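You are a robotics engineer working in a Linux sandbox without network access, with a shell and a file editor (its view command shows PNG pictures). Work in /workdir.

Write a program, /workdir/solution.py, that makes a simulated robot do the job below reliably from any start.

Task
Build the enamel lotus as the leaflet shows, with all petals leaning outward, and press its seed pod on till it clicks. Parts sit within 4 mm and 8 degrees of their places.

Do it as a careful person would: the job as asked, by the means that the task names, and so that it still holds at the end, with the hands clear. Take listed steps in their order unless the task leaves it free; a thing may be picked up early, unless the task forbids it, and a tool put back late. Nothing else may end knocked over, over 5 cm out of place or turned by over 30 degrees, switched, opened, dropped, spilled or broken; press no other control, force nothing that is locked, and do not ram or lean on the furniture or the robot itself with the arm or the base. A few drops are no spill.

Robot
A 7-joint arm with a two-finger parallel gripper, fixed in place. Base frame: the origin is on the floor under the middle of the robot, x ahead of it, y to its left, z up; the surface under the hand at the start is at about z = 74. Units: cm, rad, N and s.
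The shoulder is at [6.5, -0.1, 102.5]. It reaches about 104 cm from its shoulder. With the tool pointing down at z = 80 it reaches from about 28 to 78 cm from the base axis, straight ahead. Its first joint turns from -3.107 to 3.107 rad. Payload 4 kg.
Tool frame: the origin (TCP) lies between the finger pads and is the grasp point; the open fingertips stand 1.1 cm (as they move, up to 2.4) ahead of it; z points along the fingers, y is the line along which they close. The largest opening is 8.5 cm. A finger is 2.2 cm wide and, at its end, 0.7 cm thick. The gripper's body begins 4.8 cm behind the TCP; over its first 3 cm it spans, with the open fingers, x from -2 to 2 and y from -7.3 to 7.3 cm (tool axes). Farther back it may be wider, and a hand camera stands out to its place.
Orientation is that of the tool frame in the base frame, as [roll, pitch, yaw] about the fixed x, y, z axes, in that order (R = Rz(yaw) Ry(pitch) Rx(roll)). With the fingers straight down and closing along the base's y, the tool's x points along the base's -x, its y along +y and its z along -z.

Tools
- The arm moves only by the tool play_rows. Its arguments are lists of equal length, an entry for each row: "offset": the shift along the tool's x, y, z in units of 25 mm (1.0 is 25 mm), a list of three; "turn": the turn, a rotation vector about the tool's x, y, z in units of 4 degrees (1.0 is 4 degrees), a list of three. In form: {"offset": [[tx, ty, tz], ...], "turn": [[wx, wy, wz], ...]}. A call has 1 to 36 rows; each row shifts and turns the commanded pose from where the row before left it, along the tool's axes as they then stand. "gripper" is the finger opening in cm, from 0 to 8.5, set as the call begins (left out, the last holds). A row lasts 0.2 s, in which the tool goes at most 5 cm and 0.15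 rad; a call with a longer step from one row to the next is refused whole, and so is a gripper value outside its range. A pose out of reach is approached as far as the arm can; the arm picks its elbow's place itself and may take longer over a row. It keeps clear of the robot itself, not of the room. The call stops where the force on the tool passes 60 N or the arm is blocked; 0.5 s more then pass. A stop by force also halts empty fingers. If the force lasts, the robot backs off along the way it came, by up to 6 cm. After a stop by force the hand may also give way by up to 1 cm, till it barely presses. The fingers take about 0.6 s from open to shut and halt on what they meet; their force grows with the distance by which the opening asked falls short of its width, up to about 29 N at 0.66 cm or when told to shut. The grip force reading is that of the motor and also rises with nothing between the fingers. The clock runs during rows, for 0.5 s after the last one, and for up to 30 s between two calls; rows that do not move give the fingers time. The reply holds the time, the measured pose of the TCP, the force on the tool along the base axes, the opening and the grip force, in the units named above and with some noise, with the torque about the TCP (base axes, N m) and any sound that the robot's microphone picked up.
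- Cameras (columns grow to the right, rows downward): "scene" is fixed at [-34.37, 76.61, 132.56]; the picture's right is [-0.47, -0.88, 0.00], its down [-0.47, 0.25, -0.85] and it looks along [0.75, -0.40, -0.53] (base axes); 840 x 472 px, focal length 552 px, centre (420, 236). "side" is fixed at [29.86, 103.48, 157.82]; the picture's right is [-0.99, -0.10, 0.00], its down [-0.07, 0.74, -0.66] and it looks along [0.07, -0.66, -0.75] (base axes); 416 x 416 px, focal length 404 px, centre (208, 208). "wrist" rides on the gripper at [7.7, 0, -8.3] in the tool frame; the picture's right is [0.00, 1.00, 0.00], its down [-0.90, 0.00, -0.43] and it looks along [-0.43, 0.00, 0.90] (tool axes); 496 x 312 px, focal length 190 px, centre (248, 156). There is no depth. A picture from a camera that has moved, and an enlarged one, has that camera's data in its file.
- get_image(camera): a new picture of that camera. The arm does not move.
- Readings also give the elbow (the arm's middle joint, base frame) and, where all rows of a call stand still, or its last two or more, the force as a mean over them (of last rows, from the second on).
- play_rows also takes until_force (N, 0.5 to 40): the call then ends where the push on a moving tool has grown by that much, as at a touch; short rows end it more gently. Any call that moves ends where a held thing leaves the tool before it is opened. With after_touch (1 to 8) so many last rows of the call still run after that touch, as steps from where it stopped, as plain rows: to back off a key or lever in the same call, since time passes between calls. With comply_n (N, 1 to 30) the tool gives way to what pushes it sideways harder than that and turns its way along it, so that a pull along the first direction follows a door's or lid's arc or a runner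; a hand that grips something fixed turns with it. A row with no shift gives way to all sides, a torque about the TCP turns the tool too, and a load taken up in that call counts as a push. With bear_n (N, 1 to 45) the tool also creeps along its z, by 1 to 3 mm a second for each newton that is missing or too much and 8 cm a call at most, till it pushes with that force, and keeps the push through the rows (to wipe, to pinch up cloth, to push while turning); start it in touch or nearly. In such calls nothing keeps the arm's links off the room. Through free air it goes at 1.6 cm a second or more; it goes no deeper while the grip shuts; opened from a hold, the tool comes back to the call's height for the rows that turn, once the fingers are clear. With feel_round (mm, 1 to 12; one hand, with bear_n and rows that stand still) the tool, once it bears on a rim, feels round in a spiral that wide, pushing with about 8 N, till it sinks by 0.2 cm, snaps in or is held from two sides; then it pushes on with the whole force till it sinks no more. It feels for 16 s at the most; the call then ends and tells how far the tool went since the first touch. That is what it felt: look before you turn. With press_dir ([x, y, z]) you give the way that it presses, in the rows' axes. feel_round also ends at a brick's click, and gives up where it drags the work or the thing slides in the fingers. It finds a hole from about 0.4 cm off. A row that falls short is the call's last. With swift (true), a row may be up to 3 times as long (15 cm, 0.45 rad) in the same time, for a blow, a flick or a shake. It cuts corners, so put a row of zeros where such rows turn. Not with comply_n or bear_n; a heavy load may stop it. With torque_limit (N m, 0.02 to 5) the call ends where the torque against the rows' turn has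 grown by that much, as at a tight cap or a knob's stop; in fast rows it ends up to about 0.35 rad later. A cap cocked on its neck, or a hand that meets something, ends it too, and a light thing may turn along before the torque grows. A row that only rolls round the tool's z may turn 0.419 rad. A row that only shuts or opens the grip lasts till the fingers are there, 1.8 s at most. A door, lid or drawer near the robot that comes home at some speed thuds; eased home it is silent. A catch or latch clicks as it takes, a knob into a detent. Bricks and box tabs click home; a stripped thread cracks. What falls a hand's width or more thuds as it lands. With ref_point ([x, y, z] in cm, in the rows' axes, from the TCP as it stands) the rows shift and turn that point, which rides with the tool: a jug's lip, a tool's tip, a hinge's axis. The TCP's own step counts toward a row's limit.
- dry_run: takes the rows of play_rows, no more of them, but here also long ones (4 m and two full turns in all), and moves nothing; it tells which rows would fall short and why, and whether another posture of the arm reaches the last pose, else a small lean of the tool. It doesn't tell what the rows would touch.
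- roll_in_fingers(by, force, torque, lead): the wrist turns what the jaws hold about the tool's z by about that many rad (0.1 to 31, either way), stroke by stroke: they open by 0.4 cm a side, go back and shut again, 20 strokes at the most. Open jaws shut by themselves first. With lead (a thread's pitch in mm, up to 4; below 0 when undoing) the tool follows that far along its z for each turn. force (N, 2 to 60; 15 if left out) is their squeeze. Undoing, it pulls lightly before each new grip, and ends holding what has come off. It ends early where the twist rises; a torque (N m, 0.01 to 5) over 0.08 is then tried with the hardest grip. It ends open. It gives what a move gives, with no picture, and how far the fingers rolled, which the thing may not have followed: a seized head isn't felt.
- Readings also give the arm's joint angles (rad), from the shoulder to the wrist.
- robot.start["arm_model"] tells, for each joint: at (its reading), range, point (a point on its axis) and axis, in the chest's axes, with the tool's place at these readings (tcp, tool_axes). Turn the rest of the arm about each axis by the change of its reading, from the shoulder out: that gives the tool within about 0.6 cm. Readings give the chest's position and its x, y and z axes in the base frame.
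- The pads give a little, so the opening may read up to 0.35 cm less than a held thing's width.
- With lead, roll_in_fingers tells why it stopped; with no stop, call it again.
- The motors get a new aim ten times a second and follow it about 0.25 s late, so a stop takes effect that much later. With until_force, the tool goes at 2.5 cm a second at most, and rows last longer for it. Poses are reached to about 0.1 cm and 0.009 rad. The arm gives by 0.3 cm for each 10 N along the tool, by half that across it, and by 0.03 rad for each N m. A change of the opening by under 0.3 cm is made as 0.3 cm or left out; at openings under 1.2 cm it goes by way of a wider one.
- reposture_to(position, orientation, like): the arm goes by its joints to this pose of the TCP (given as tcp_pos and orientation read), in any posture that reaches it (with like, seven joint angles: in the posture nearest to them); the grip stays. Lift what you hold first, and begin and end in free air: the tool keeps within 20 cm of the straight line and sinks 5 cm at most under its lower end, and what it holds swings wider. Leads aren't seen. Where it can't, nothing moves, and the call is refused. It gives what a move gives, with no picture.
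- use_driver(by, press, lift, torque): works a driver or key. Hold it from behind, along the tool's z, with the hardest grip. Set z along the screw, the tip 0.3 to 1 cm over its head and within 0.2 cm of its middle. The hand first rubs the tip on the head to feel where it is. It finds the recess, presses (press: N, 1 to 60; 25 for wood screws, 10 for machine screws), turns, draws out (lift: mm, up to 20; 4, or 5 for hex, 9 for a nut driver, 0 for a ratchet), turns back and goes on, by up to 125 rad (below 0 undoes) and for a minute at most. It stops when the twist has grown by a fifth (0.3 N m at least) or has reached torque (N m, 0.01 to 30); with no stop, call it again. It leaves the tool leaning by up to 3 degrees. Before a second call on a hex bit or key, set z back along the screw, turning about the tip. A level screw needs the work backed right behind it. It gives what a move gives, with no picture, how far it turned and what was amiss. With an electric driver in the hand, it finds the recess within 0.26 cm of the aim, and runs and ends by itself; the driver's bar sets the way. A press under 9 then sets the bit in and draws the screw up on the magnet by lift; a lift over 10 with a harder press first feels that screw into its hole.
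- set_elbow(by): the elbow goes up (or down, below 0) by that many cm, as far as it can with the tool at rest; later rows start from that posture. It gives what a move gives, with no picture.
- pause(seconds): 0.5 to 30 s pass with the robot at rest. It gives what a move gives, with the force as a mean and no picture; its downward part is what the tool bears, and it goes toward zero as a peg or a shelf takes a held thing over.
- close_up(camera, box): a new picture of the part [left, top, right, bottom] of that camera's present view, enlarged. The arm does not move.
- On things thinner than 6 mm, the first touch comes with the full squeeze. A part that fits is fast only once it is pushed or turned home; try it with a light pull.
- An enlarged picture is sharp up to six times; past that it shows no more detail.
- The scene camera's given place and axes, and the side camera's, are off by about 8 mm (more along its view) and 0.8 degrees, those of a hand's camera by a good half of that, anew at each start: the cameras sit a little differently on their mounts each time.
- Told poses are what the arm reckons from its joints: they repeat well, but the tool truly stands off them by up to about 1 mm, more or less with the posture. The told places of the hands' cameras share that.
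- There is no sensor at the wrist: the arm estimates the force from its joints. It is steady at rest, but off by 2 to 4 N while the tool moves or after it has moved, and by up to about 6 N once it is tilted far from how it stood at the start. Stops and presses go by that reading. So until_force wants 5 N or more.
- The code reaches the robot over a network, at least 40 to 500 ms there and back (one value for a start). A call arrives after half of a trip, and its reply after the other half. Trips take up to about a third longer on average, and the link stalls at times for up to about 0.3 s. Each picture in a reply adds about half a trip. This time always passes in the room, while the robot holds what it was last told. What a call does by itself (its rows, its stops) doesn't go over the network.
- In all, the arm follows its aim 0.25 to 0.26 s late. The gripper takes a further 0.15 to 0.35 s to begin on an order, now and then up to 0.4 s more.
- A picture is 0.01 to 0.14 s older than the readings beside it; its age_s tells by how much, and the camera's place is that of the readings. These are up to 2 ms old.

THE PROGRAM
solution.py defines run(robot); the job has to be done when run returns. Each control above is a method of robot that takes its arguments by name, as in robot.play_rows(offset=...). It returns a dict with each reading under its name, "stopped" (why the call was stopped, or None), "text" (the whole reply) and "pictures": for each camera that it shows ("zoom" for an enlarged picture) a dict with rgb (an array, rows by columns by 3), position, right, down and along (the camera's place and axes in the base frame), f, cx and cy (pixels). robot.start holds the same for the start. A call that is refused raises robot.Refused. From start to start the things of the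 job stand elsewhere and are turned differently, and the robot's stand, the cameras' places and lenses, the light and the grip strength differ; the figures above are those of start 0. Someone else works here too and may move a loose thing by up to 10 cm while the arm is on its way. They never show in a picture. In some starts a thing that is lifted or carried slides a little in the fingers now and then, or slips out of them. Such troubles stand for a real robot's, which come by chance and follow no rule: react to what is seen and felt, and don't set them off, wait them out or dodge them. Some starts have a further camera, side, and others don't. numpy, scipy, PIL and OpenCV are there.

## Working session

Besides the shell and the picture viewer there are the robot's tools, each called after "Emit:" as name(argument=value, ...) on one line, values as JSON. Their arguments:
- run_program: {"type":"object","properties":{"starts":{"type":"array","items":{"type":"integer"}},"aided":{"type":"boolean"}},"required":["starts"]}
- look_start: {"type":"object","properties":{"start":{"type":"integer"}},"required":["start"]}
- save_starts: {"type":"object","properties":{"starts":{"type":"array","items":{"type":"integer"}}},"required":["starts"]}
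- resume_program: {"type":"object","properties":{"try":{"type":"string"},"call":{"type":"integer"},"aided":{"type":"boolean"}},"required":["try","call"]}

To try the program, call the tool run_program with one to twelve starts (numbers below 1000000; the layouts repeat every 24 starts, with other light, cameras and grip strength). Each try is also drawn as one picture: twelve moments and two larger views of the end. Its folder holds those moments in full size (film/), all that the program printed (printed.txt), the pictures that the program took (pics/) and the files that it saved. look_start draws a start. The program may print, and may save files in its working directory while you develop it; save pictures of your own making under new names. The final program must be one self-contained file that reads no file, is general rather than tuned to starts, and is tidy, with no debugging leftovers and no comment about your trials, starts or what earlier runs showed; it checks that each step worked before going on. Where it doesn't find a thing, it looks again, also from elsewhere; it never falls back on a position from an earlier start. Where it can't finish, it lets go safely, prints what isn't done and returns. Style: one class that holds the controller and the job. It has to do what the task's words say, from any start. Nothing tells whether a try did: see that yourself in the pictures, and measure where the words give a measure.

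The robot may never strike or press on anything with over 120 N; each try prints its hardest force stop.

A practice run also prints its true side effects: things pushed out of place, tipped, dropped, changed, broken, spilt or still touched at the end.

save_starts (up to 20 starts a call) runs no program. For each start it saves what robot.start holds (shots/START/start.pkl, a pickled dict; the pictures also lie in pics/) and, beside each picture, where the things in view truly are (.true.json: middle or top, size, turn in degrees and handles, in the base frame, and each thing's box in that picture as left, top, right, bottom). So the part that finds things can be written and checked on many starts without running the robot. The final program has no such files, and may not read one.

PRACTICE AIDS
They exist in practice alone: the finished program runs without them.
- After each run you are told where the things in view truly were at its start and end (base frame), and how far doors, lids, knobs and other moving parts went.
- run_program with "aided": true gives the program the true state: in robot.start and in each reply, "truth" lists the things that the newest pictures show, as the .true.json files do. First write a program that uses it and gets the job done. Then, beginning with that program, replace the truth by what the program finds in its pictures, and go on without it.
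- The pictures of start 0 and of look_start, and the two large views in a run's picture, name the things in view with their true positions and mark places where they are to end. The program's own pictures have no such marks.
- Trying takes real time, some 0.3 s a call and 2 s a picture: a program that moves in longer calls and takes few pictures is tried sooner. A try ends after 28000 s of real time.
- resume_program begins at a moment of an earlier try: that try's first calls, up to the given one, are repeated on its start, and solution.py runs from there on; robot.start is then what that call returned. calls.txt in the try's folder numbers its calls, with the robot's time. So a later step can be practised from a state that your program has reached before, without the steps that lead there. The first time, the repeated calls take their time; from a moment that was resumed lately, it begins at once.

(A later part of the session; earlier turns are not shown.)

```bash
cd /workdir; cat dev/p4.py dev/p5.py dev/dbg.py dev/off.py dev/fv.py dev/ov.py dev/mk.sh dev/ed.py
```

```text
# ---------------------------------------------------------------- finding the table and what stands on it

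LEAFLET_HALF, LEAFLET_HEIGHT, LEAFLET_LEAN = 21.0, 26.5, rad(28)
FELT_BORDER = 0.6


def ramp(x, low, high):
    return np.clip((x - low) / (high - low), 0, 1)


def warmth(view):
    smooth = cv2.GaussianBlur(view.rgb, (0, 0), 0.8)
    return smooth[..., 0] - smooth[..., 2]


def clear_of_hand(view):
    clear = np.ones(view.rgb.shape[:2], np.float32)
    for corners in view.hand.corners.reshape(-1, 8, 3)[:11]:
        cv2.fillConvexPoly(clear, cv2.convexHull(project(view, apply(view.tool, corners)).astype(np.int32)), 0)
    return clear


def wood_evidence(views):
    """For each view a picture that is 1 on wood, -1 on felt, paper and walls, and 0 on the hand."""
    warm = [warmth(view) for view in views]
    usual = np.percentile(np.concatenate([image.ravel() for image in warm]), 85)
    return [(2 * ramp(image / usual, 0.35, 0.62) - 1) * clear_of_hand(view) for view, image in zip(views, warm)]


def find_table(views, inside):
    """The table top's frame (origin on its near edge, y inward) and its two ends along x."""
    cells = level_cells(inside, 100, 1.0)
    seen = sum(sample(view, clear_of_hand(view), cells) for view in views)
    warm = sum(sample(view, warmth(view).clip(0, 85) * clear_of_hand(view), cells) for view in views)
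    offsets, warm = cells[seen > 0.9] - inside, warm[seen > 0.9] / seen[seen > 0.9]

    def sharpest_rise(way, chosen, first, last):
        steps = np.round(offsets[chosen] @ way).astype(int) + 150
        count = np.bincount(steps, None, 301)
        mean = np.bincount(steps, warm[chosen], 301) / np.maximum(count, 1)
        rise = np.convolve(mean, [1, 1, 1, 2, 0, -2, -1, -1, -1], "same")
        rise = (rise * (np.convolve(count < 6, np.ones(9), "same") == 0))[150 + first:150 + last]
        return rise.max(), float(rise.argmax() + first)

    near = np.linalg.norm(offsets, axis=1) < 55
    angles = heading(inside) + rad(np.arange(-60, 60.1, 1))
    way = level(max(angles, key=lambda a: sharpest_rise(level(a), near, -35, -5)[0]))
    edge = sharpest_rise(way, near, -35, -5)[1]
    frame = flat_pose(inside + edge * way, heading(way) - np.pi / 2)
    band = np.abs(offsets @ way - edge - 16) < 15
    ends = [s * sharpest_rise(s * frame[:3, 0], band, -90, -38)[1] for s in (1, -1)]
    return Record(frame=frame, ends=ends)


def place_template(views, points, signs, places, yaws):
    """The level pose at which points marked 1 show wood and those marked -1 don't, and how well (to 1)."""
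    evidence = wood_evidence(views)
    for step, turn in ((1.0, 0.04), (0.6, 0.025), (0.3, 0.012), (0.15, 0.006), (0.15, 0.006)):
        scores = []
        for yaw in yaws:
            spots = places[:, None] + points @ rot([0, 0, yaw]).T
            seen = sum(sample(view, image, spots) for view, image in zip(views, evidence))
            scores.append(np.tanh(seen * 0.7) @ signs / np.abs(signs).sum())
        k, n = np.unravel_index(np.argmax(scores), np.shape(scores))
        best, score = flat_pose(places[n], yaws[k]), float(scores[k][n])
        places, yaws = level_cells(places[n], 3 * step, step).reshape(-1, 3), yaws[k] + turn * np.arange(-3, 4)
    return best, score


def in_rack(points, margin=0.0):
    return np.any([((points[:, :2] > np.subtract(low, margin)) & (points[:, :2] < np.add(high, margin))).all(1)
                   for low, high in RACKS], axis=0)


def find_board(views, near, half, yaw):
    """A board's pose (on the table, under its middle) within `half` cm of a place, and its score."""
    felt = box_points((-10.6, -10.8, FELT_HEIGHT), (10.6, 10.8, FELT_HEIGHT), 2.7)
    felt = felt[~in_rack(felt, 1.2)]
    racks = np.vstack([box_points((a + 0.8, b + 0.6, RACK_HEIGHT), (c - 0.8, d - 0.6, RACK_HEIGHT), 1.5)
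                       for (a, b), (c, d) in RACKS])
    ring = box_points((-13, -13, 0), (13, 13, 0), 2.6)
    ring = ring[np.abs(ring[:, :2]).max(1) > 12]
    signs = np.r_[-np.ones(len(felt)), np.ones(len(racks) + len(ring))]
    places = level_cells(near, half, 2.0).reshape(-1, 3)
    return place_template(views, np.vstack([felt, racks, ring]), signs, places, yaw + rad(np.arange(-40, 41, 8)))


def find_leaflet(views, near, yaw):
    """The leaflet's pose (under the middle of its lower edge, y backward), and its score."""
    lean = rot([-LEAFLET_LEAN, 0, 0])
    face = box_points((-19.5, 0, 1.5), (19.5, 0, 20), 4.5) @ lean.T
    beside = grid([-22.5, 22.5], [0], np.arange(1, 14, 1.5)) @ lean.T
    before = grid(np.arange(-20, 21, 2), [-1.5], [0])
    signs = np.r_[-0.6 * np.ones(len(face)), np.ones(len(beside) + len(before))]
    places = level_cells(near, 36, 3.0).reshape(-1, 3)
    return place_template(views, np.vstack([face, beside, before]), signs, places, yaw + rad(np.arange(-42, 43, 6)))


def leaflet_distance(leaflet, points):
    """How far points are, at least, from the leaflet and the foot behind it."""
    x, y, z = apply(inverse(leaflet), points).T
    before = z * np.sin(LEAFLET_LEAN) - y * np.cos(LEAFLET_LEAN)
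    return np.max([np.abs(x) - LEAFLET_HALF, z - LEAFLET_HEIGHT, before, -y, y - 25], axis=0)


RACK_SLOT_EDGES = slot_edges([flat_pose((x, y, RACK_HEIGHT), np.pi / 2) for x, y in RACK_SLOTS])


def board_outline():
    """The edges of a board's felt, and of its racks' tops and slots."""
    rows = list(RACK_SLOT_EDGES)
    edge = BOARD_HALF - FELT_BORDER
    shapes = [((-edge, -edge), (edge, edge), FELT_HEIGHT, 1)] + [(*rack, RACK_HEIGHT, -1) for rack in RACKS]
    for low, high, z, sign in shapes:
        corners = np.array([(low[0], low[1], z), (high[0], low[1], z), (high[0], high[1], z), (low[0], high[1], z)])
        for a, b in zip(corners, np.roll(corners, -1, axis=0)):
            along, count = unit(b - a), int(np.linalg.norm(b - a) / 0.7)
            rows += [(a + t * (b - a), along, np.cross(along, UP), sign * np.array([1.0, 0.3, -0.5]))
                     for t in (np.arange(count) + 0.5) / count]
    return fixed_outline(rows)


BOARD_OUTLINE = board_outline()


# ---------------------------------------------------------------- finding the loose parts

YELLOW, RED, PINK, WHITE, GOLDEN = np.eye(5)
PAINT = {"large": (PINK, RED, YELLOW), "small": (WHITE, PINK, YELLOW)}


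def paint_map(view):
    """How much each pixel looks like each of the four enamels, and like yellow enamel or brass."""
    r, g, b = np.moveaxis(cv2.GaussianBlur(view.rgb, (0, 0), 0.7) + 6, 2, 0)
    redness, yellowness, lit = (r - g) / r, (g - b) / r, ramp(r, 55, 85)
    red, golden = ramp(redness, 0.52, 0.66), ramp(yellowness, 0.36, 0.46)
    white = ramp(yellowness, 0.2, 0.13) * ramp(redness, 0.2, 0.12) * ramp(b, 105, 135)
    return lit[..., None] * np.dstack([golden * ramp(yellowness, 0.38, 0.5) * ramp(redness, 0.34, 0.26), red,
                                       ramp(redness - yellowness, 0.1, 0.22) * (1 - red), white, golden])


def directions(count):
    """Unit vectors spread evenly over the sphere."""
    z = (2 * np.arange(count) + 1) / count - 1
    return np.array([np.sqrt(1 - h * h) * level(2.39996 * k) + h * UP for k, h in enumerate(z)])


def toward(axis):
    """The least turn that takes z to this axis."""
    return rot(unit(np.cross(UP, axis) + [1e-9, 0, 0]) * angle_between(UP, axis))


@lru_cache(maxsize=None)
def template(kind):
    """Points on a part with the weight of each enamel there, and the turns in which it is sought."""
    if kind == "pod":
        points = np.array([np.interp(z, *POD_PROFILE[1:-1].T) * 0.85 * level(a) + z * UP
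                           for z in (0.1, 0.6, 2.6, 4.3) for a in rad(np.arange(0, 360, 45))])
        axes = [UP, -UP] + [level(a) + rise * UP for a in rad(np.arange(0, 360, 15)) for rise in (-0.25, 0.2)]
        return Record(anchor=2.55 * UP, points=points, weights=np.tile(GOLDEN / len(points), (len(points), 1)),
                      turns=np.array([toward(unit(axis)) for axis in axes]))
    m = PETALS[kind]
    rows = []
    for zone, colour in enumerate(PAINT[kind]):
        chosen = np.flatnonzero(m.zone == zone)[2::(4, 4, 3)[zone]]
        rows += [(p, colour * (0.45, 0.35, 0.2)[zone] / len(chosen))
                 for p in m.points[chosen] - (0.5, 0.25, 0.25)[zone] * m.out[chosen]]
    chosen = np.flatnonzero(m.zone == 0)[2::4]
    rows += [(p, PAINT[kind][0] * -0.25 / len(chosen)) for p in m.points[chosen] + 0.5 * m.out[chosen]]
    turns = [toward(normal) @ rot([0, 0, spin]) @ m.blade[:3, :3].T
             for normal in directions(110) for spin in rad(np.arange(0, 360, 15))]
    points, weights = (np.array(column) for column in zip(*rows))
    return Record(anchor=m.heart, points=points, weights=weights, turns=np.array(turns))


def paint_scores(views, maps, kind, turns, anchor):
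    """For each turn of a part about its anchor, how well its enamels agree with the views (to 1)."""
    t = template(kind)
    points = (t.points - t.anchor) @ turns.transpose(0, 2, 1) + anchor
    scores = [(sample(view, paint, points) * t.weights).sum((1, 2)) for view, paint in zip(views, maps)
              if in_sight(view, anchor[None])[0]]
    return np.mean(scores, axis=0) if scores else np.zeros(len(turns))


def likely_spots(view, paint, height):
    """The pixels of a view where a petal's heart or the pod may show, as (pixel, kinds)."""
    def scale_at(pixel):
        return view.f / np.linalg.norm(on_level(view, pixel, height) - view.camera[:3, 3])

    def blobs(mask):
        _, labels, stats, centres = cv2.connectedComponentsWithStats(mask.astype(np.uint8))
        return [(pixel, stats[k, cv2.CC_STAT_AREA] / scale_at(pixel) ** 2, labels == k)
                for k, pixel in enumerate(centres) if k and stats[k, cv2.CC_STAT_AREA] > 0.25 * scale_at(pixel) ** 2]

    spots = []
    for pixel, area, mask in blobs(paint @ YELLOW > 0.5):
        beside = cv2.distanceTransform((~mask).astype(np.uint8), cv2.DIST_L2, 3) < 0.7 * scale_at(pixel) + 1
        painted = paint[beside].sum(0) / scale_at(pixel) ** 2
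        kinds = [kind for kind in PETALS if painted @ PAINT[kind][1] > 0.15]
        spots += [(pixel, kinds)] if kinds and area < 8 else []
    size = int(scale_at(np.array(paint.shape[1::-1]) / 2)) | 1
    disc = cv2.getStructuringElement(cv2.MORPH_ELLIPSE, (size, size))
    solid = cv2.morphologyEx(cv2.medianBlur((paint @ GOLDEN > 0.5).astype(np.uint8), size), cv2.MORPH_OPEN, disc)
    return spots + [(pixel, ["pod"]) for pixel, area, _ in blobs(solid) if 5.5 < area < 25]


def body_points(parts):
    return np.vstack([apply(part.pose, MODELS[part.kind].body) for part in parts] + [np.zeros((0, 3))])


def fit_part(views, kind, T, others=(), reaches=COARSE + FINE[2:], free=ANYHOW):
    T, share = fit_outline(views, T, OUTLINES[kind], reaches, free, others)
    return Record(kind=kind, pose=T, share=share, came_to=None)


def match_part(views, maps, kind, anchors, others):
    """The part of this kind that best fits the views with its anchor at one of these places."""
    t = template(kind)
    scores = np.array([paint_scores(views, maps, kind, t.turns, anchor) for anchor in anchors])
    least = max(0.3, 0.75 * scores.max())
    best = Record(kind=kind, share=0.0)
    for _ in range(8):
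        a, k = np.unravel_index(scores.argmax(), scores.shape)
        if scores[a, k] < least or best.share > 0.8:
            break
        part = fit_part(views, kind, pose(t.turns[k], anchors[a] - t.turns[k] @ t.anchor), others)
        if paint_scores(views, maps, kind, part.pose[None, :3, :3], apply(part.pose, t.anchor))[0] > 0.3:
            best = max(best, part, key=lambda candidate: candidate.share)
        scores[:, (t.turns * t.turns[k]).sum((1, 2)) > 1 + 2 * np.cos(0.55)] = 0
    return best


def find_parts(views, heights, wanted, known=()):
    """The parts that the views show at these heights and at places that are `wanted`.

    Also gives the places where something like a part shows but none fits.
    """
    maps = [paint_map(view) for view in views]
    parts, doubts = [], []
    spots = [(view, *spot) for view, paint in zip(views, maps) for spot in likely_spots(view, paint, heights[0])]
    for _ in range(2):
        doubts = []
        for view, pixel, kinds in spots:
            ray = np.array([on_level(view, pixel, height) for height in heights])
            ball = directions(20)[:, None] * (1.5 if kinds == ["pod"] else 0.35)
            yellow = sum(sample(other, paint @ YELLOW, ray + ball).sum(0) for other, paint in zip(views, maps))
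            anchors = ray[np.argsort(-yellow)[:2]]
            way = unit(ray[0] - view.camera[:3, 3])
            misses = [np.linalg.norm(np.cross(apply(part.pose, template(part.kind).anchor) - ray[0], way))
                      for part in [*parts, *known]]
            if wanted(anchors[0]) and min(misses, default=9) > 1.2:
                others = body_points([*parts, *known])
                part = max((match_part(views, maps, kind, anchors, others) for kind in kinds), key=lambda p: p.share)
                if part.share > 0.5 and not any(same_part(part, other) for other in [*parts, *known]):
                    parts.append(part)
                elif part.share <= 0.5:
                    doubts.append(anchors[0])
    return [fit_part(views, part.kind, part.pose, body_points([p for p in [*parts, *known] if p is not part]), FINE)
            for part in parts], doubts


def middle(part):
    return apply(part.pose, MODELS[part.kind].middle)


def alike(a, b, shift, turn):
    """Whether two poses of a part agree within a shift and a turn. The pod's spin doesn't count."""
    turned = angle_between(a.pose[:3, 2], b.pose[:3, 2]) if a.kind == "pod" else turn_between(a.pose, b.pose)
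    return np.linalg.norm(middle(a) - middle(b)) < shift and turned < turn


def same_part(a, b):
    """Whether two finds take up the same room."""
    return np.mean(cKDTree(body_points([a])).query(body_points([b]))[0] < 0.35) > 0.3


import pickle, time, traceback, warnings
warnings.filterwarnings("ignore", "Gimbal")
np.set_printoptions(precision=2, suppress=True, linewidth=200)
def ds(T): return f"{T[:3,3]} {Rotation.from_matrix(T[:3,:3]).as_euler('xyz',degrees=True).round(1)}"
class Stop(Exception): pass
class Dbg(LotusBuilder):
    tag = ''; limit = 9999; maxset = 7
    def __init__(self, robot):
        self.log = []; self.lines = []; self.short = []; self.states = []; self.t0 = time.time(); self.nset = 0
        super().__init__(robot)
    def note(self, *a): self.lines.append(f"{self.reading['time_s']:.0f} v{len(self.log)-1} " + ' '.join(str(x) for x in a))
    def look(self, point=None, half=None):
        v = super().look(point, half)
        self.log.append(dict(tag=self.tag, rgb=v.rgb.astype('u1'), f=v.f, centre=v.centre, told=v.told, mount=self.mount, gain=1, grip=self.reading['grip_width'], t=self.reading['time_s'], truth=self.reading.get('truth'), fits=[]))
        return v
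    def play(self, offsets, turns, **o):
        super().play(offsets, turns, **o); r = self.reading
        snd = [l for l in r['text'].split('\n') if any(w in l.lower() for w in ('sound', 'click', 'thud', 'heard', 'since'))]
        if r['stopped'] or snd or 'bear_n' in o or o.get('gripper') == 0 or o.get('until_force', 99) < 10:
            self.note('  play', {k: v for k, v in o.items() if k != 'press_dir'}, 'stop:', str(r['stopped'])[:75], 'F', r['contact_force'], 'w', r['grip_width'], 'z', r['tcp_pos'][2], *snd)
    def move(self, target, step=3.0, **o):
        ok = super().move(target, step, **o); d = self.tool[:3, 3] - target[:3, 3]
        if not self.reading['stopped'] and (np.linalg.norm(d) > .2 or not ok): self.note('  OFF', ok, d, '%.3f' % turn_between(self.tool, target), np.array(self.reading['joint angles']), [l for l in self.reading['text'].split('\n') if 'short' in l])
        return ok
    def route(self, here, there):
        r = super().route(here, there)
        if self.held:
            S = [forward(self.chain, q)[0] for a, b in zip([here] + r, r) for q in np.linspace(a, b, 12)]; P = np.array(S)[:, :3, 3]
            self.note('  route', len(r), 'edge %.0f' % self.from_edge(P).min(), 'top %.0f' % P[:, 2].max(), 'clear %.1f' % min(map(self.clearance, S)))
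        return r
    def reposture(self, *a, **k):
        try: super().reposture(*a, **k)
        except RuntimeError: self.note('  reposture', self.reading['stopped'], self.reading['tcp_pos']); raise
    def tagged(name):
        def f(self, *a, **k):
            old, self.tag = self.tag, name
            if name in ('fetch', 'deliver', 'inspect_flower'):
                self.states.append(dict(v=len(self.log), name=name, held=self.held and Record(**{**vars(self.held), 'views': []}), **{k: pickle.loads(pickle.dumps(getattr(self, k))) for k in ('parts', 'flower', 'plate', 'boards', 'failed_grasps', 'drags')}))
                if len(self.states) > self.limit or self.nset > self.maxset: raise Stop()
            if name in ('insert', 'set_down', 'press_on'): self.short.append(self.held.kind[0] + a[0].on[0].upper() + 'c' * int(self.held.shut < 2)); self.note(name, self.held.kind, a[0].on, a[0].key, ds(a[0].pose), 'tilt %d' % np.degrees(angle_between(self.tool[:3, 2], -UP)))
            if name in ('drag', 'put_away', 'follow_stand'): self.nset += .5; self.short.append(name.upper()); self.note(name, *([a[0].spot, a[0].way] if a else []))
            try:
                r = getattr(LotusBuilder, name)(self, *a, **k)
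                if name in ('examine', 'inspect_flower'): self.note(name, *a, ' '.join('%s%.2f' % (p.kind[0], getattr(p, 'share', 0)) for p in self.parts), 'flower', len(self.flower)); self.short.append(name[0])
                return r
            except RuntimeError as e:
                if name in ('fetch', 'deliver', 'recover', 'inspect_flower'): self.note('SETBACK', e); self.short.append('!'); self.nset += 1
                raise
            finally: self.tag = old
        return f
    for _n in ('calibrate', 'survey_room', 'examine', 'fetch', 'deliver', 'insert', 'set_down', 'press_on', 'inspect_flower', 'drag', 'put_away', 'follow_stand', 'recover'):
        locals()[_n] = tagged(_n)
    def plan(self, parts, near=None):
        p = super().plan(parts, near)
        if p:
            g = p.grasp; m = MODELS[g.part.kind]
            self.note('plan' if near is None else ' replan', g.part.kind, middle(g.part), '->', p.goal.on, 'shut', g.shut, 'worth %.2f %.2f' % (g.worth, p.worth), 'tilt %d' % np.degrees(angle_between(g.tool[:3, 2], -UP)), 'grip', ds(g.grip))
        else: self.note('plan NONE'); self.short.append('0')
        return p
    def renew(self, view, part):
        old = part.pose; ok = super().renew(view, part); self.log[-1]['fits'].append((part.kind, part.pose))
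        self.note(' renew', ok, middle(part) - apply(old, MODELS[part.kind].middle), '%.1f' % np.degrees(turn_between(old, part.pose)))
        if not ok: self.short.append('?')
        return ok
    def sight_held(self, view):
        old = self.held.grip; super().sight_held(view); h = self.held; T = view.tool @ h.grip; self.log[-1]['fits'].append((h.kind, T))
        self.note('  held n%d %.2f' % (len(h.views), fit_part([view], h.kind, view.tool @ h.rough, (), FINE[-1:]).share), 'tab moved', apply(h.grip, TAB_END) - apply(old, TAB_END), 'turn', np.degrees(rot_vector(h.grip[:3, :3] @ old[:3, :3].T)).round(1), 'vs rough', apply(h.grip, TAB_END) - apply(h.rough, TAB_END), 'err', h.error)
    def sight_goal(self, goal):
        old = goal.pose; super().sight_goal(goal); self.note('  goal', (inverse(old) @ goal.pose)[:2, 3], '%.1f' % np.degrees(turn_between(old, goal.pose)))
    def line_up(self, goal, h):
        old = goal.pose; super().line_up(goal, h); self.note('  slot', (inverse(old) @ goal.pose)[:2, 3])
    def push_tab(self, goal, depth, aside, force):
        d = super().push_tab(goal, depth, aside, force); self.note('  push', depth, 'reached %.2f' % d); self.log[-1]['fits'].append((self.held.kind, self.tool @ self.held.grip))
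        if d < depth - .33: self.short[-1] += 'x'
        return d
    def is_seated(self, views, key, tolerance=0.4):
        ok = super().is_seated(views, key, tolerance)
        if key in self.flower or ok:
            seat = self.plate @ SEATS[key]; fit = fit_part(views, key[0], seat, body_points(self.parts + self.seated_parts(but=key)), COARSE[2:] + FINE[2:])
            l = f"{key} {ok} {fit.share:.2f} {ds(inverse(seat) @ fit.pose)}"
            if not any(l in x for x in self.lines[-12:]): self.note('  seated', l)
        return ok
    def dump(self, **more):
        open('notes.txt', 'w').write('\n'.join(self.lines) + '\n')
        pickle.dump(dict(views=self.log, states=self.states, mount=self.mount, plate=self.plate, boards=self.boards, top=self.top, leaflet=self.leaflet,
                         start={k: v for k, v in self.robot.start.items() if k != 'pictures'}, **more), open('log.pkl', 'wb'))
def run(robot):
    b = Dbg(robot)
    try: b.build()
    except Stop: print('STOP')
    except Exception: print(traceback.format_exc()[-500:])
    else: b.finish()
    print(' '.join(b.short), 'flower', len(b.flower), 'real', round(time.time() - b.t0)); b.dump()
import subprocess,os,glob,json,re,sys
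exec(''.join(open(f'dev/{n}.py').read() for n in ('p1','p2','p3','p4','p5','p6','c1','c2','c3','dbg') if os.path.exists(f'dev/{n}.py')))
def load(run):
    return pickle.load(open(run+'/log.pkl','rb'))
def as_view(v,mount=None,gain=None):
    mount=v['mount'] if mount is None else mount; gain=v['gain'] if gain is None else gain
    o=float(np.clip(round(v['grip'],1),0,8.5))
    return Record(rgb=(v['rgb']*gain).astype('f4'),f=v['f'],centre=v['centre'],told=v['told'],camera=v['told']@mount,tool=v['told']@inverse(WRIST_CAMERA),hand=hand_boxes(o,o))
def truths(n):
    th={}
    for f in glob.glob(f'shots/{n%24}/pics/*.true.json'):
        for t in json.load(open(f))['things']: th[(t['name'],tuple(t['centre']))]=t
    return list(th.values())
def num(run): return int(run.rstrip('/').split('start')[-1])
def draw(view,pts,col=(0,255,255),k=1,im=None):
    if im is None: im=cv2.resize(view.rgb.clip(0,255).astype('u1')[...,::-1].copy(),None,fx=k,fy=k,interpolation=cv2.INTER_CUBIC)
    if len(pts):
        for u in project(view,np.asarray(pts))[in_frame(view,np.asarray(pts))]: cv2.circle(im,tuple(((u+.5)*k*4-2).astype(int)),3,col,-1,cv2.LINE_AA,2)
    return im
def sheet(ims,cols,name='v/a.png'):
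    ims=list(ims)
    while len(ims)%cols: ims.append(ims[0]*0)
    cv2.imwrite(name,np.vstack([np.hstack(ims[k:k+cols]) for k in range(0,len(ims),cols)]))
class Fake:
    Refused=type('Refused',(Exception,),{})
def builder(L,vi):
    """builder in the last logged state at or before view vi"""
    r=Fake(); r.start=L['start']; b=LotusBuilder(r); b.mount,b.top,b.leaflet=L['mount'],L['top'],L['leaflet']
    st=[s for s in L['states'] if s['v']<=vi][-1]
    for k in ('parts','flower','plate','boards','failed_grasps','drags','held'): setattr(b,k,pickle.loads(pickle.dumps(st[k])))
    b.table=b.plate[2,3]-PLATE_HEIGHT
    return b
def edges_image(view,T,outline,others=(),k=2,reach=.1):
    e=find_edges(view,T,outline,reach,others)
    if e is None: return draw(view,[],k=k)
    ok=e.found&(np.abs(e.miss/e.scale)<max(.04,.9/e.scale))
    return draw(view,e.world[ok],(255,255,0),k,draw(view,e.world[~ok],(0,0,255),k))
# fv.py run idx,idx : views with logged fits drawn
exec(open('dev/off.py').read())
ims=[]
for a in sys.argv[2:]:
  run,idx=a.split(':'); L=load('runs/'+run)
  for i in map(int,idx.split(',')):
    r=L['views'][i]; v=as_view(r); im=draw(v,[],k=2)
    for k,T in r['fits']:
        im=draw(v,apply(T,OUTLINES[k](apply(inverse(T),v.camera[:3,3]))[0]),(255,255,0),2,im)
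        if k!='pod': im=draw(v,apply(T,[[0,0,0],[0,0,-.7],[0,0,-1.4]]),(255,0,0),2,im)
    W=1560//int(sys.argv[1]); im=cv2.resize(im,(W,W*312//496),interpolation=cv2.INTER_AREA); cv2.putText(im,f"{run} {i} {r['tag']}",(4,14),0,.5,(0,255,255)); ims.append(im)
sheet(ims,int(sys.argv[1]))
# ov.py run:idx,idx ... : crops round the tab with stem outline (cyan) and goal slot (magenta, if logged)
exec(open('dev/off.py').read())
ims=[]
for a in sys.argv[1:]:
  run,idx=a.split(':'); L=load('runs/'+run)
  for i in map(int,idx.split(',')):
    r=L['views'][i]; v=as_view(r); k,T=r['fits'][-1]
    c=project(v,apply(T,-1.2*UP)); sc=v.f/np.linalg.norm(v.camera[:3,3]-T[:3,3]); K=max(1,int(round(75/sc)))
    im=draw(v,apply(T,STEM_OUTLINES[k](apply(inverse(T),v.camera[:3,3]))[0])[::2],(255,255,0),K)
    if r.get('goal') is not None: im=draw(v,apply(r['goal'],SLOT_OUTLINE(0)[0]),(255,0,255),K,im)
    c=(c*K).astype(int); im=cv2.copyMakeBorder(im,195,195,195,195,0); im=im[c[1]:c[1]+390,c[0]:c[0]+390].copy(); cv2.putText(im,f"{run} {i}",(4,14),0,.5,(0,255,255)); ims.append(im)
sheet(ims,4)
cat dev/p1.py dev/p2.py dev/p3.py $(ls dev/p4.py dev/p5.py dev/p6.py 2>/dev/null) dev/c1.py $(ls dev/c2.py dev/c3.py 2>/dev/null) "$@" > solution.py
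def sub(f,a,b,n=1):
    f='/workdir/dev/'+f+'.py'; s=open(f).read(); assert s.count(a)>=1,(f,a); assert n is None or s.count(a)==n,(f,a,s.count(a)); open(f,'w').write(s.replace(a,b))
def between(f,a,z,b):
    """replace from the start of a up to (not including) z"""
    f='/workdir/dev/'+f+'.py'; s=open(f).read(); i=s.index(a); j=s.index(z,i+1); open(f,'w').write(s[:i]+b+s[j:])
```

```bash
cd /workdir; ls runs | tail -12; ls runs/021_start11; cut -c1-230 runs/021_start11/notes.txt | head -150
```

```text
019_start0
019_start3
020_start0
020_start1
020_start15
020_start3
021_start0
021_start1
021_start11
021_start3
021_start7
021_start8
calls.txt
film
film.png
log.pkl
notes.txt
pics
printed.txt
solution.py
104 v16 examine [20.11 64.03 74.06] 21 l0.87 l0.76 l0.87 l0.86 l0.90 flower 0
135 v19 examine [65.17 19.67 74.06] 21 l0.87 l0.76 l0.87 l0.86 l0.90 s0.80 s0.70 s0.80 s0.81 s0.84 p0.68 flower 0
135 v19 plan large [20.52 43.84 74.65] -> stand shut 5.3 worth 0.67 0.58 tilt 3 grip [3.66 0.   1.34] [180. -50. 180.]
156 v20  renew True [ 0.04  0.03 -0.03] 3.5
156 v20  replan large [20.56 43.86 74.62] -> stand shut 5.3 worth 0.75 0.66 tilt 0 grip [4.11 0.   1.17] [180. -50. 180.]
160 v20   play {'until_force': 8} stop: None F [-0.1, -0.8, 1.1] w 6.2 z 76.14
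162 v20   play {'gripper': 0.0} stop: None F [-0.1, -0.9, 1.3] w 5.16 z 76.19
166 v21   held n1 0.92 tab moved [-0.05 -0.   -0.06] turn [0.8 1.2 0.3] vs rough [ 0.12 -0.   -0.28] err [0. 0. 0.]
166 v21   route 2 edge 11 top 104 clear 0.9
181 v22   held n2 0.92 tab moved [-0.01 -0.    0.03] turn [ 0.1 -0.1 -0.1] vs rough [ 0.08 -0.   -0.17] err [0. 0. 0.]
181 v23   goal [-0.13 -0.02] 0.3
183 v23 insert large stand ('large', 0) [46.04 45.2  81.86] [ 0.   0.  21.6] tilt 50
187 v24   held n3 0.95 tab moved [-0.   -0.    0.01] turn [ 0.1 -0.1 -0. ] vs rough [ 0.08 -0.01 -0.17] err [0. 0. 0.]
190 v25   held n3 0.94 tab moved [-0.01  0.    0.02] turn [-0.1 -0.1  0. ] vs rough [ 0.07 -0.01 -0.15] err [0. 0. 0.]
190 v25   slot [0.08 0.04]
193 v25   play {'until_force': 6} stop: None F [0.5, -4.6, 1.6] w 5.16 z 86.23
195 v26   push 0.8 reached 0.87
198 v27   push 1.3499999999999999 reached 1.38
204 v28   seated ('large', 0) True 0.98 [ 0.15  0.05 -0.05] [-0.4 -0.4 -0.1]
204 v28 plan large [31.84 67.03 75.27] -> stand shut 5.3 worth 0.60 0.54 tilt 2 grip [ 4.47 -0.    2.19] [180. -40. 180.]
218 v29  renew True [-0.03 -0.04 -0.03] 2.7
218 v29  replan large [31.81 66.99 75.23] -> stand shut 5.3 worth 0.53 0.47 tilt 4 grip [3.57 0.   2.34] [180. -40. 180.]
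222 v29   play {'until_force': 8} stop: None F [1.4, -0.8, 1.3] w 6.2 z 77.32
224 v29   play {'gripper': 0.0} stop: None F [1.1, -0.9, 1.3] w 5.16 z 77.37
229 v30   held n1 0.92 tab moved [ 0.01  0.04 -0.19] turn [-0.5  1.7 -0.2] vs rough [ 0.13 -0.   -0.31] err [0. 0. 0.]
229 v30   route 2 edge 16 top 104 clear 0.4
238 v31   held n1 0.94 tab moved [-0.01  0.04 -0.03] turn [-2.6 -1.7 -1.1] vs rough [ 0.17 -0.02 -0.33] err [0. 0. 0.]
238 v32   goal [-0.04 -0.13] 0.1
240 v32 insert large stand ('large', 1) [41.61 48.06 81.86] [ 0.   0.  93.7] tilt 40
244 v33   held n2 0.93 tab moved [-0.01  0.01  0.03] turn [-0.9 -0.4 -0.1] vs rough [ 0.14 -0.04 -0.2 ] err [0. 0. 0.]
247 v34   held n3 0.95 tab moved [-0.    0.01  0.  ] turn [-0.6 -0.2 -0.1] vs rough [ 0.13 -0.04 -0.2 ] err [0. 0. 0.]
247 v34   slot [0.07 0.03]
250 v34   play {'until_force': 6} stop: None F [-0.1, -2.1, -0.1] w 5.16 z 86.35
252 v35   push 0.8 reached 0.82
254 v36   push 1.3499999999999999 reached 1.35
260 v37   seated ('large', 1) True 0.97 [ 0.17 -0.   -0.06] [ 0.3 -0.6 -0.4]
260 v37 plan large [24.29 59.15 75.45] -> stand shut 5.3 worth 0.58 0.49 tilt 4 grip [-3.66  0.    1.53] [180. -50.   0.]
285 v38  renew True [-0.02  0.02 -0.01] 4.5
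285 v38  replan large [24.27 59.17 75.44] -> stand shut 5.3 worth 0.69 0.60 tilt 1 grip [-4.11  0.    1.29] [180. -50.   0.]
288 v38   play {'until_force': 8} stop: None F [0.5, -1.3, -0.1] w 6.2 z 77.1
290 v38   play {'gripper': 0.0} stop: None F [0.5, -1.5, 0.1] w 5.16 z 77.14
294 v39   held n1 0.88 tab moved [-0.04  0.09  0.11] turn [-0.9  0.6 -0.1] vs rough [0.03 0.   0.04] err [0. 0. 0.]
294 v39   route 3 edge 12 top 104 clear 1.0
305 v40   held n2 0.95 tab moved [-0.04 -0.   -0.05] turn [-0.  -1.1  0. ] vs rough [-0.01  0.01 -0.05] err [0. 0. 0.]
305 v41   goal [-0.03 -0.07] 0.2
306 v41 insert large stand ('large', 2) [37.49 44.68 81.86] [  0.    0.  165.9] tilt 50
311 v42   held n3 0.96 tab moved [ 0. -0.  0.] turn [-0.  0.  0.] vs rough [-0.01  0.   -0.03] err [0. 0. 0.]
314 v43   held n3 0.95 tab moved [-0.01 -0.    0.  ] turn [ 0.1 -0.1  0. ] vs rough [-0.02  0.01 -0.04] err [0. 0. 0.]
314 v43   slot [0. 0.]
317 v43   play {'until_force': 6} stop: None F [-2.2, 2.0, -1.1] w 5.16 z 86.52
318 v44   push 0.8 reached 0.80
321 v45   push 1.3499999999999999 reached 1.41
327 v46   seated ('large', 2) True 0.97 [ 0.02 -0.01 -0.07] [0.4 0.3 0.2]
327 v46 plan large [21.06 74.51 75.51] -> stand shut 5.3 worth 0.47 0.44 tilt 21 grip [ 3.37 -0.    2.95] [180. -30. 180.]
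340 v47  renew True [-0.02  0.03  0.16] 2.3
340 v47  replan large [21.05 74.53 75.67] -> stand shut 5.3 worth 0.47 0.46 tilt 29 grip [ 3.04 -0.    3.53] [180. -20. 180.]
344 v47   play {'until_force': 8} stop: None F [-1.0, -0.1, 0.6] w 6.2 z 77.57
346 v47   play {'gripper': 0.0} stop: None F [-0.5, -0.5, 0.8] w 5.2 z 77.62
350 v48   held n1 0.83 tab moved [-0.12  0.12  0.07] turn [-3.9  1.6 -1.9] vs rough [ 0.05  0.07 -0.08] err [0. 0. 0.]
350 v48   route 3 edge 20 top 96 clear 0.1
358 v49   held n2 0.88 tab moved [ 0.02  0.01 -0.05] turn [-0.5  0.5 -0.2] vs rough [ 0.1  -0.02 -0.13] err [0. 0. 0.]
358 v50   goal [-0.04 -0.07] 0.3
359 v50 insert large stand ('large', 3) [39.48 39.73 81.86] [   0.     0.  -122.4] tilt 22
364 v51   held n3 0.89 tab moved [ 0.01  0.   -0.02] turn [-0.2  0.2 -0.1] vs rough [ 0.03 -0.03 -0.03] err [0. 0. 0.]
366 v52   held n3 0.85 tab moved [ 0.02  0.   -0.05] turn [-0.5  0.1 -0.3] vs rough [ 0.1  -0.01 -0.16] err [0. 0. 0.]
366 v52   slot [0.04 0.02]
370 v52   play {'until_force': 6} stop: None F [-0.3, 0.9, 0.0] w 5.2 z 86.78
371 v53   push 0.8 reached 0.84
374 v54   push 1.3499999999999999 reached 1.37
380 v55   seated ('large', 3) True 0.96 [-0.    0.02  0.04] [-0.2  0.4 -0.1]
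380 v55 plan large [ 8.78 67.71 75.67] -> table shut 1.4 worth 0.18 -0.82 tilt 45 grip [-0.78  0.    1.49] [180.  -5. 180.]
394 v56  renew True [0.19 0.06 0.03] 8.7
394 v56  replan large [ 8.98 67.77 75.7 ] -> table shut 1.4 worth 0.20 -0.80 tilt 37 grip [-0.78 -0.    1.91] [180.  -5. 180.]
398 v56   play {'until_force': 8} stop: None F [-1.5, 1.4, -1.7] w 2.28 z 77.28
400 v56   play {'gripper': 0.0} stop: None F [-1.7, 1.8, -1.3] w 1.4 z 77.32
404 v56   route 5 edge 19 top 94 clear -0.1
410 v56   reposture the held thing left the tool; the commanded pose is now the measured one [33.98, 55.0, 93.36]
410 v56 SETBACK the arm was stopped on its way
412 v56   play {'gripper': 0.0} stop: None F [0.0, -0.4, -1.1] w 0.0 z 93.77
433 v59 examine [33.98 55.   93.36] 16 s0.80 s0.70 s0.80 s0.81 s0.84 p0.68 l0.81 flower 4
461 v62   seated ('large', 0) True 0.90 [ 0.    0.01 -0.03] [-0.1 -0.1  0.1]
461 v62   seated ('large', 1) True 0.93 [ 0.02 -0.01 -0.04] [ 0.6 -0.3  0.1]
461 v62   seated ('large', 2) True 0.96 [ 0.01 -0.02 -0.04] [ 0.2 -0.3  0.2]
461 v62   seated ('large', 3) True 0.96 [ 0.01  0.02 -0.03] [ 0.1 -0.4 -0.2]
461 v62 inspect_flower s0.80 s0.70 s0.80 s0.81 s0.84 p0.68 l0.81 flower 4
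461 v62 plan large [32.27 52.76 74.55] -> table shut 1.3 worth 0.09 -0.85 tilt 19 grip [-0.68 -0.03  1.9 ] [ 165.6  -34.  -170. ]
487 v63  renew True [-0.03 -0.03  0.04] 1.3
487 v63  replan large [32.25 52.73 74.6 ] -> table shut 1.3 worth 0.10 -0.82 tilt 11 grip [-0.65 -0.03  1.82] [ 161.8  -48.7 -167.5]
491 v63   play {'until_force': 8} stop: None F [0.5, -1.0, 0.7] w 2.2 z 76.92
493 v63   play {'gripper': 0.0} stop: None F [0.9, -0.9, 1.0] w 1.4 z 76.95
498 v63   route 2 edge 16 top 104 clear 0.9
503 v63 set_down large table None [60.4  20.21 76.04] [  0.   51.5 143.5] tilt 11
511 v63   play {'until_force': 6} stop: None F [-0.2, -0.8, 2.2] w 1.4 z 77.99
535 v66 examine [57.49 22.37 75.52] 8 s0.80 s0.70 s0.80 s0.81 s0.84 p0.68 l0.91 flower 4
535 v66 plan large [57.44 22.26 75.51] -> table shut 1.4 worth 0.25 -1.57 tilt 1 grip [0.65 0.   1.48] [180. -50.   0.]
545 v67  renew True [-0.02  0.01 -0.03] 0.7
545 v67  replan large [57.43 22.27 75.48] -> table shut 1.4 worth 0.25 -1.48 tilt 1 grip [ 0.65 -0.    1.51] [180. -50.   0.]
548 v67   play {'until_force': 8} stop: None F [-0.8, -0.1, -0.5] w 2.28 z 77.46
550 v67   play {'gripper': 0.0} stop: None F [-0.6, 0.0, -0.3] w 1.4 z 77.48
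554 v67   route 1 edge 22 top 88 clear 1.0
566 v67 set_down large table None [56.04 25.69 76.04] [ -0.   51.5 -66.5] tilt 1
574 v67   play {'until_force': 6} stop: None F [0.0, -0.2, -1.0] w 1.4 z 77.53
599 v70 examine [57.49 22.37 75.52] 8 s0.80 s0.70 s0.80 s0.81 s0.84 p0.68 l0.92 flower 4
599 v70 plan large [57.53 22.42 75.56] -> table shut 1.4 worth 0.09 -1.71 tilt 30 grip [-0.73 -0.    2.15] [-180.  -20. -180.]
611 v71  renew True [-0.01 -0.02 -0.04] 0.9
611 v71  replan large [57.52 22.4  75.52] -> table shut 1.4 worth 0.08 -1.68 tilt 30 grip [-0.73  0.    2.14] [180. -20. 180.]
614 v71   play {'until_force': 8} stop: None F [-1.9, -0.8, -0.8] w 2.24 z 78.16
616 v71   play {'gripper': 0.0} stop: None F [-1.7, -0.7, -0.5] w 1.4 z 78.2
621 v71   route 6 edge 22 top 90 clear 0.9
637 v71 set_down large table None [60.4  20.21 76.04] [  0.   51.5 143.5] tilt 31
646 v71   play {'until_force': 6} stop: None F [1.3, -0.7, 1.1] w 1.4 z 78.34
670 v74 examine [57.49 22.37 75.52] 8 s0.80 s0.70 s0.80 s0.81 s0.84 p0.68 l0.91 flower 4
670 v74 plan large [57.5  22.37 75.51] -> table shut 1.4 worth 0.25 -1.58 tilt 1 grip [-0.65  0.    1.49] [180. -50. 180.]
688 v75  renew True [ 0.06 -0.03  0.03] 0.3
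688 v75  replan large [57.56 22.35 75.54] -> table shut 1.4 worth 0.25 -1.55 tilt 0 grip [-0.65 -0.    1.48] [180. -50. 180.]
691 v75   play {'until_force': 8} stop: None F [0.5, -0.4, -1.5] w 2.28 z 77.42
693 v75   play {'gripper': 0.0} stop: None F [0.6, -0.3, -1.2] w 1.4 z 77.45
696 v75   play {} stop: stopped in row 3: the held thing left the tool; the commanded pose is now t F [-0.9, -2.3, 0.1] w 0.0 z 87.56
696 v75 SETBACK the hand did not get where it was sent
699 v75   play {'gripper': 0.0} stop: None F [-1.0, -1.9, -0.1] w 0.0 z 87.56
716 v78 examine [60.98 19.74 87.56] 16 s0.80 s0.88 s0.91 s0.91 l0.87 s0.92 p0.67 flower 4
716 v78 plan large [57.82 22.13 75.42] -> table shut 1.4 worth 0.25 -0.67 tilt 2 grip [-0.65  0.    1.54] [ 180.  -50. -180.]
734 v79  renew True [ 0.05 -0.06  0.13] 2.7
734 v79  replan large [57.87 22.07 75.55] -> table shut 1.4 worth 0.25 -0.67 tilt 0 grip [-0.65 -0.    1.48] [ 180.  -50. -180.]
738 v79   play {'until_force': 8} stop: None F [0.8, -1.7, -0.2] w 2.28 z 77.39
740 v79   play {'gripper': 0.0} stop: None F [1.1, -1.5, 0.2] w 1.4 z 77.42
744 v79   route 1 edge 23 top 88 clear 0.9
745 v79 set_down large table None [60.4  20.21 76.69] [  0.   51.5 143.5] tilt 1
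753 v79   play {'until_force': 6} stop: None F [0.3, -0.3, -1.0] w 1.4 z 78.1
778 v82 examine [57.49 22.37 76.17] 8 s0.80 s0.88 s0.91 s0.91 s0.92 p0.67 l0.91 flower 4
778 v82 plan large [57.52 22.36 75.51] -> table shut 1.4 worth 0.25 -1.65 tilt 1 grip [-0.65  0.    1.49] [-180.  -50.  180.]
794 v83  renew True [ 0.01 -0.02  0.01] 0.9
794 v83  replan large [57.53 22.34 75.52] -> table shut 1.4 worth 0.25 -1.50 tilt 1 grip [-0.65 -0.    1.49] [-180.  -50.  180.]
797 v83   play {'until_force': 8} stop: None F [0.2, -0.7, 0.9] w 2.36 z 77.49
800 v83   play {'gripper': 0.0} stop: None F [0.1, -0.8, 1.1] w 1.4 z 77.48
804 v83   route 2 edge 16 top 104 clear 0.8
808 v83 set_down large table None [26.94 55.17 76.04] [  0.   51.5 162.7] tilt 1
819 v83   play {'until_force': 6} stop: None F [1.3, -0.4, -0.2] w 1.4 z 77.54
848 v86 examine [23.48 56.24 75.52] 8 s0.80 s0.88 s0.91 s0.91 s0.92 p0.67 l0.84 flower 4
848 v86 plan large [23.47 56.26 75.38] -> table shut 1.4 worth 0.16 -1.65 tilt 16 grip [-0.69 -0.    1.68] [180. -35. 180.]
871 v87  renew True [-0.03 -0.01  0.01] 1.4
871 v87  replan large [23.44 56.25 75.39] -> table shut 1.4 worth 0.16 -1.69 tilt 15 grip [-0.69  0.    1.74] [180. -35. 180.]
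874 v87   play {'until_force': 8} stop: None F [1.0, -0.7, -0.3] w 2.36 z 77.74
876 v87   play {'gripper': 0.0} stop: None F [1.2, -0.6, 0.1] w 1.4 z 77.74
881 v87   route 1 edge 22 top 93 clear 1.0
890 v87 set_down large table None [21.02 58.9  76.04] [ -0.   51.5 -47.3] tilt 16
899 v87   play {'until_force': 6} stop: None F [1.4, -1.0, -1.4] w 1.4 z 77.89
936 v90 examine [23.48 56.24 75.52] 8 s0.80 s0.88 s0.91 s0.91 s0.92 p0.67 l0.93 flower 4
936 v90 plan large [23.54 56.3  75.47] -> stand shut 5.3 worth 0.01 -0.08 tilt 7 grip [-3.66 -0.07  1.68] [-169.2  -49.5   -7.4]
961 v91  renew True [ 0.    0.01 -0.03] 1.0
```

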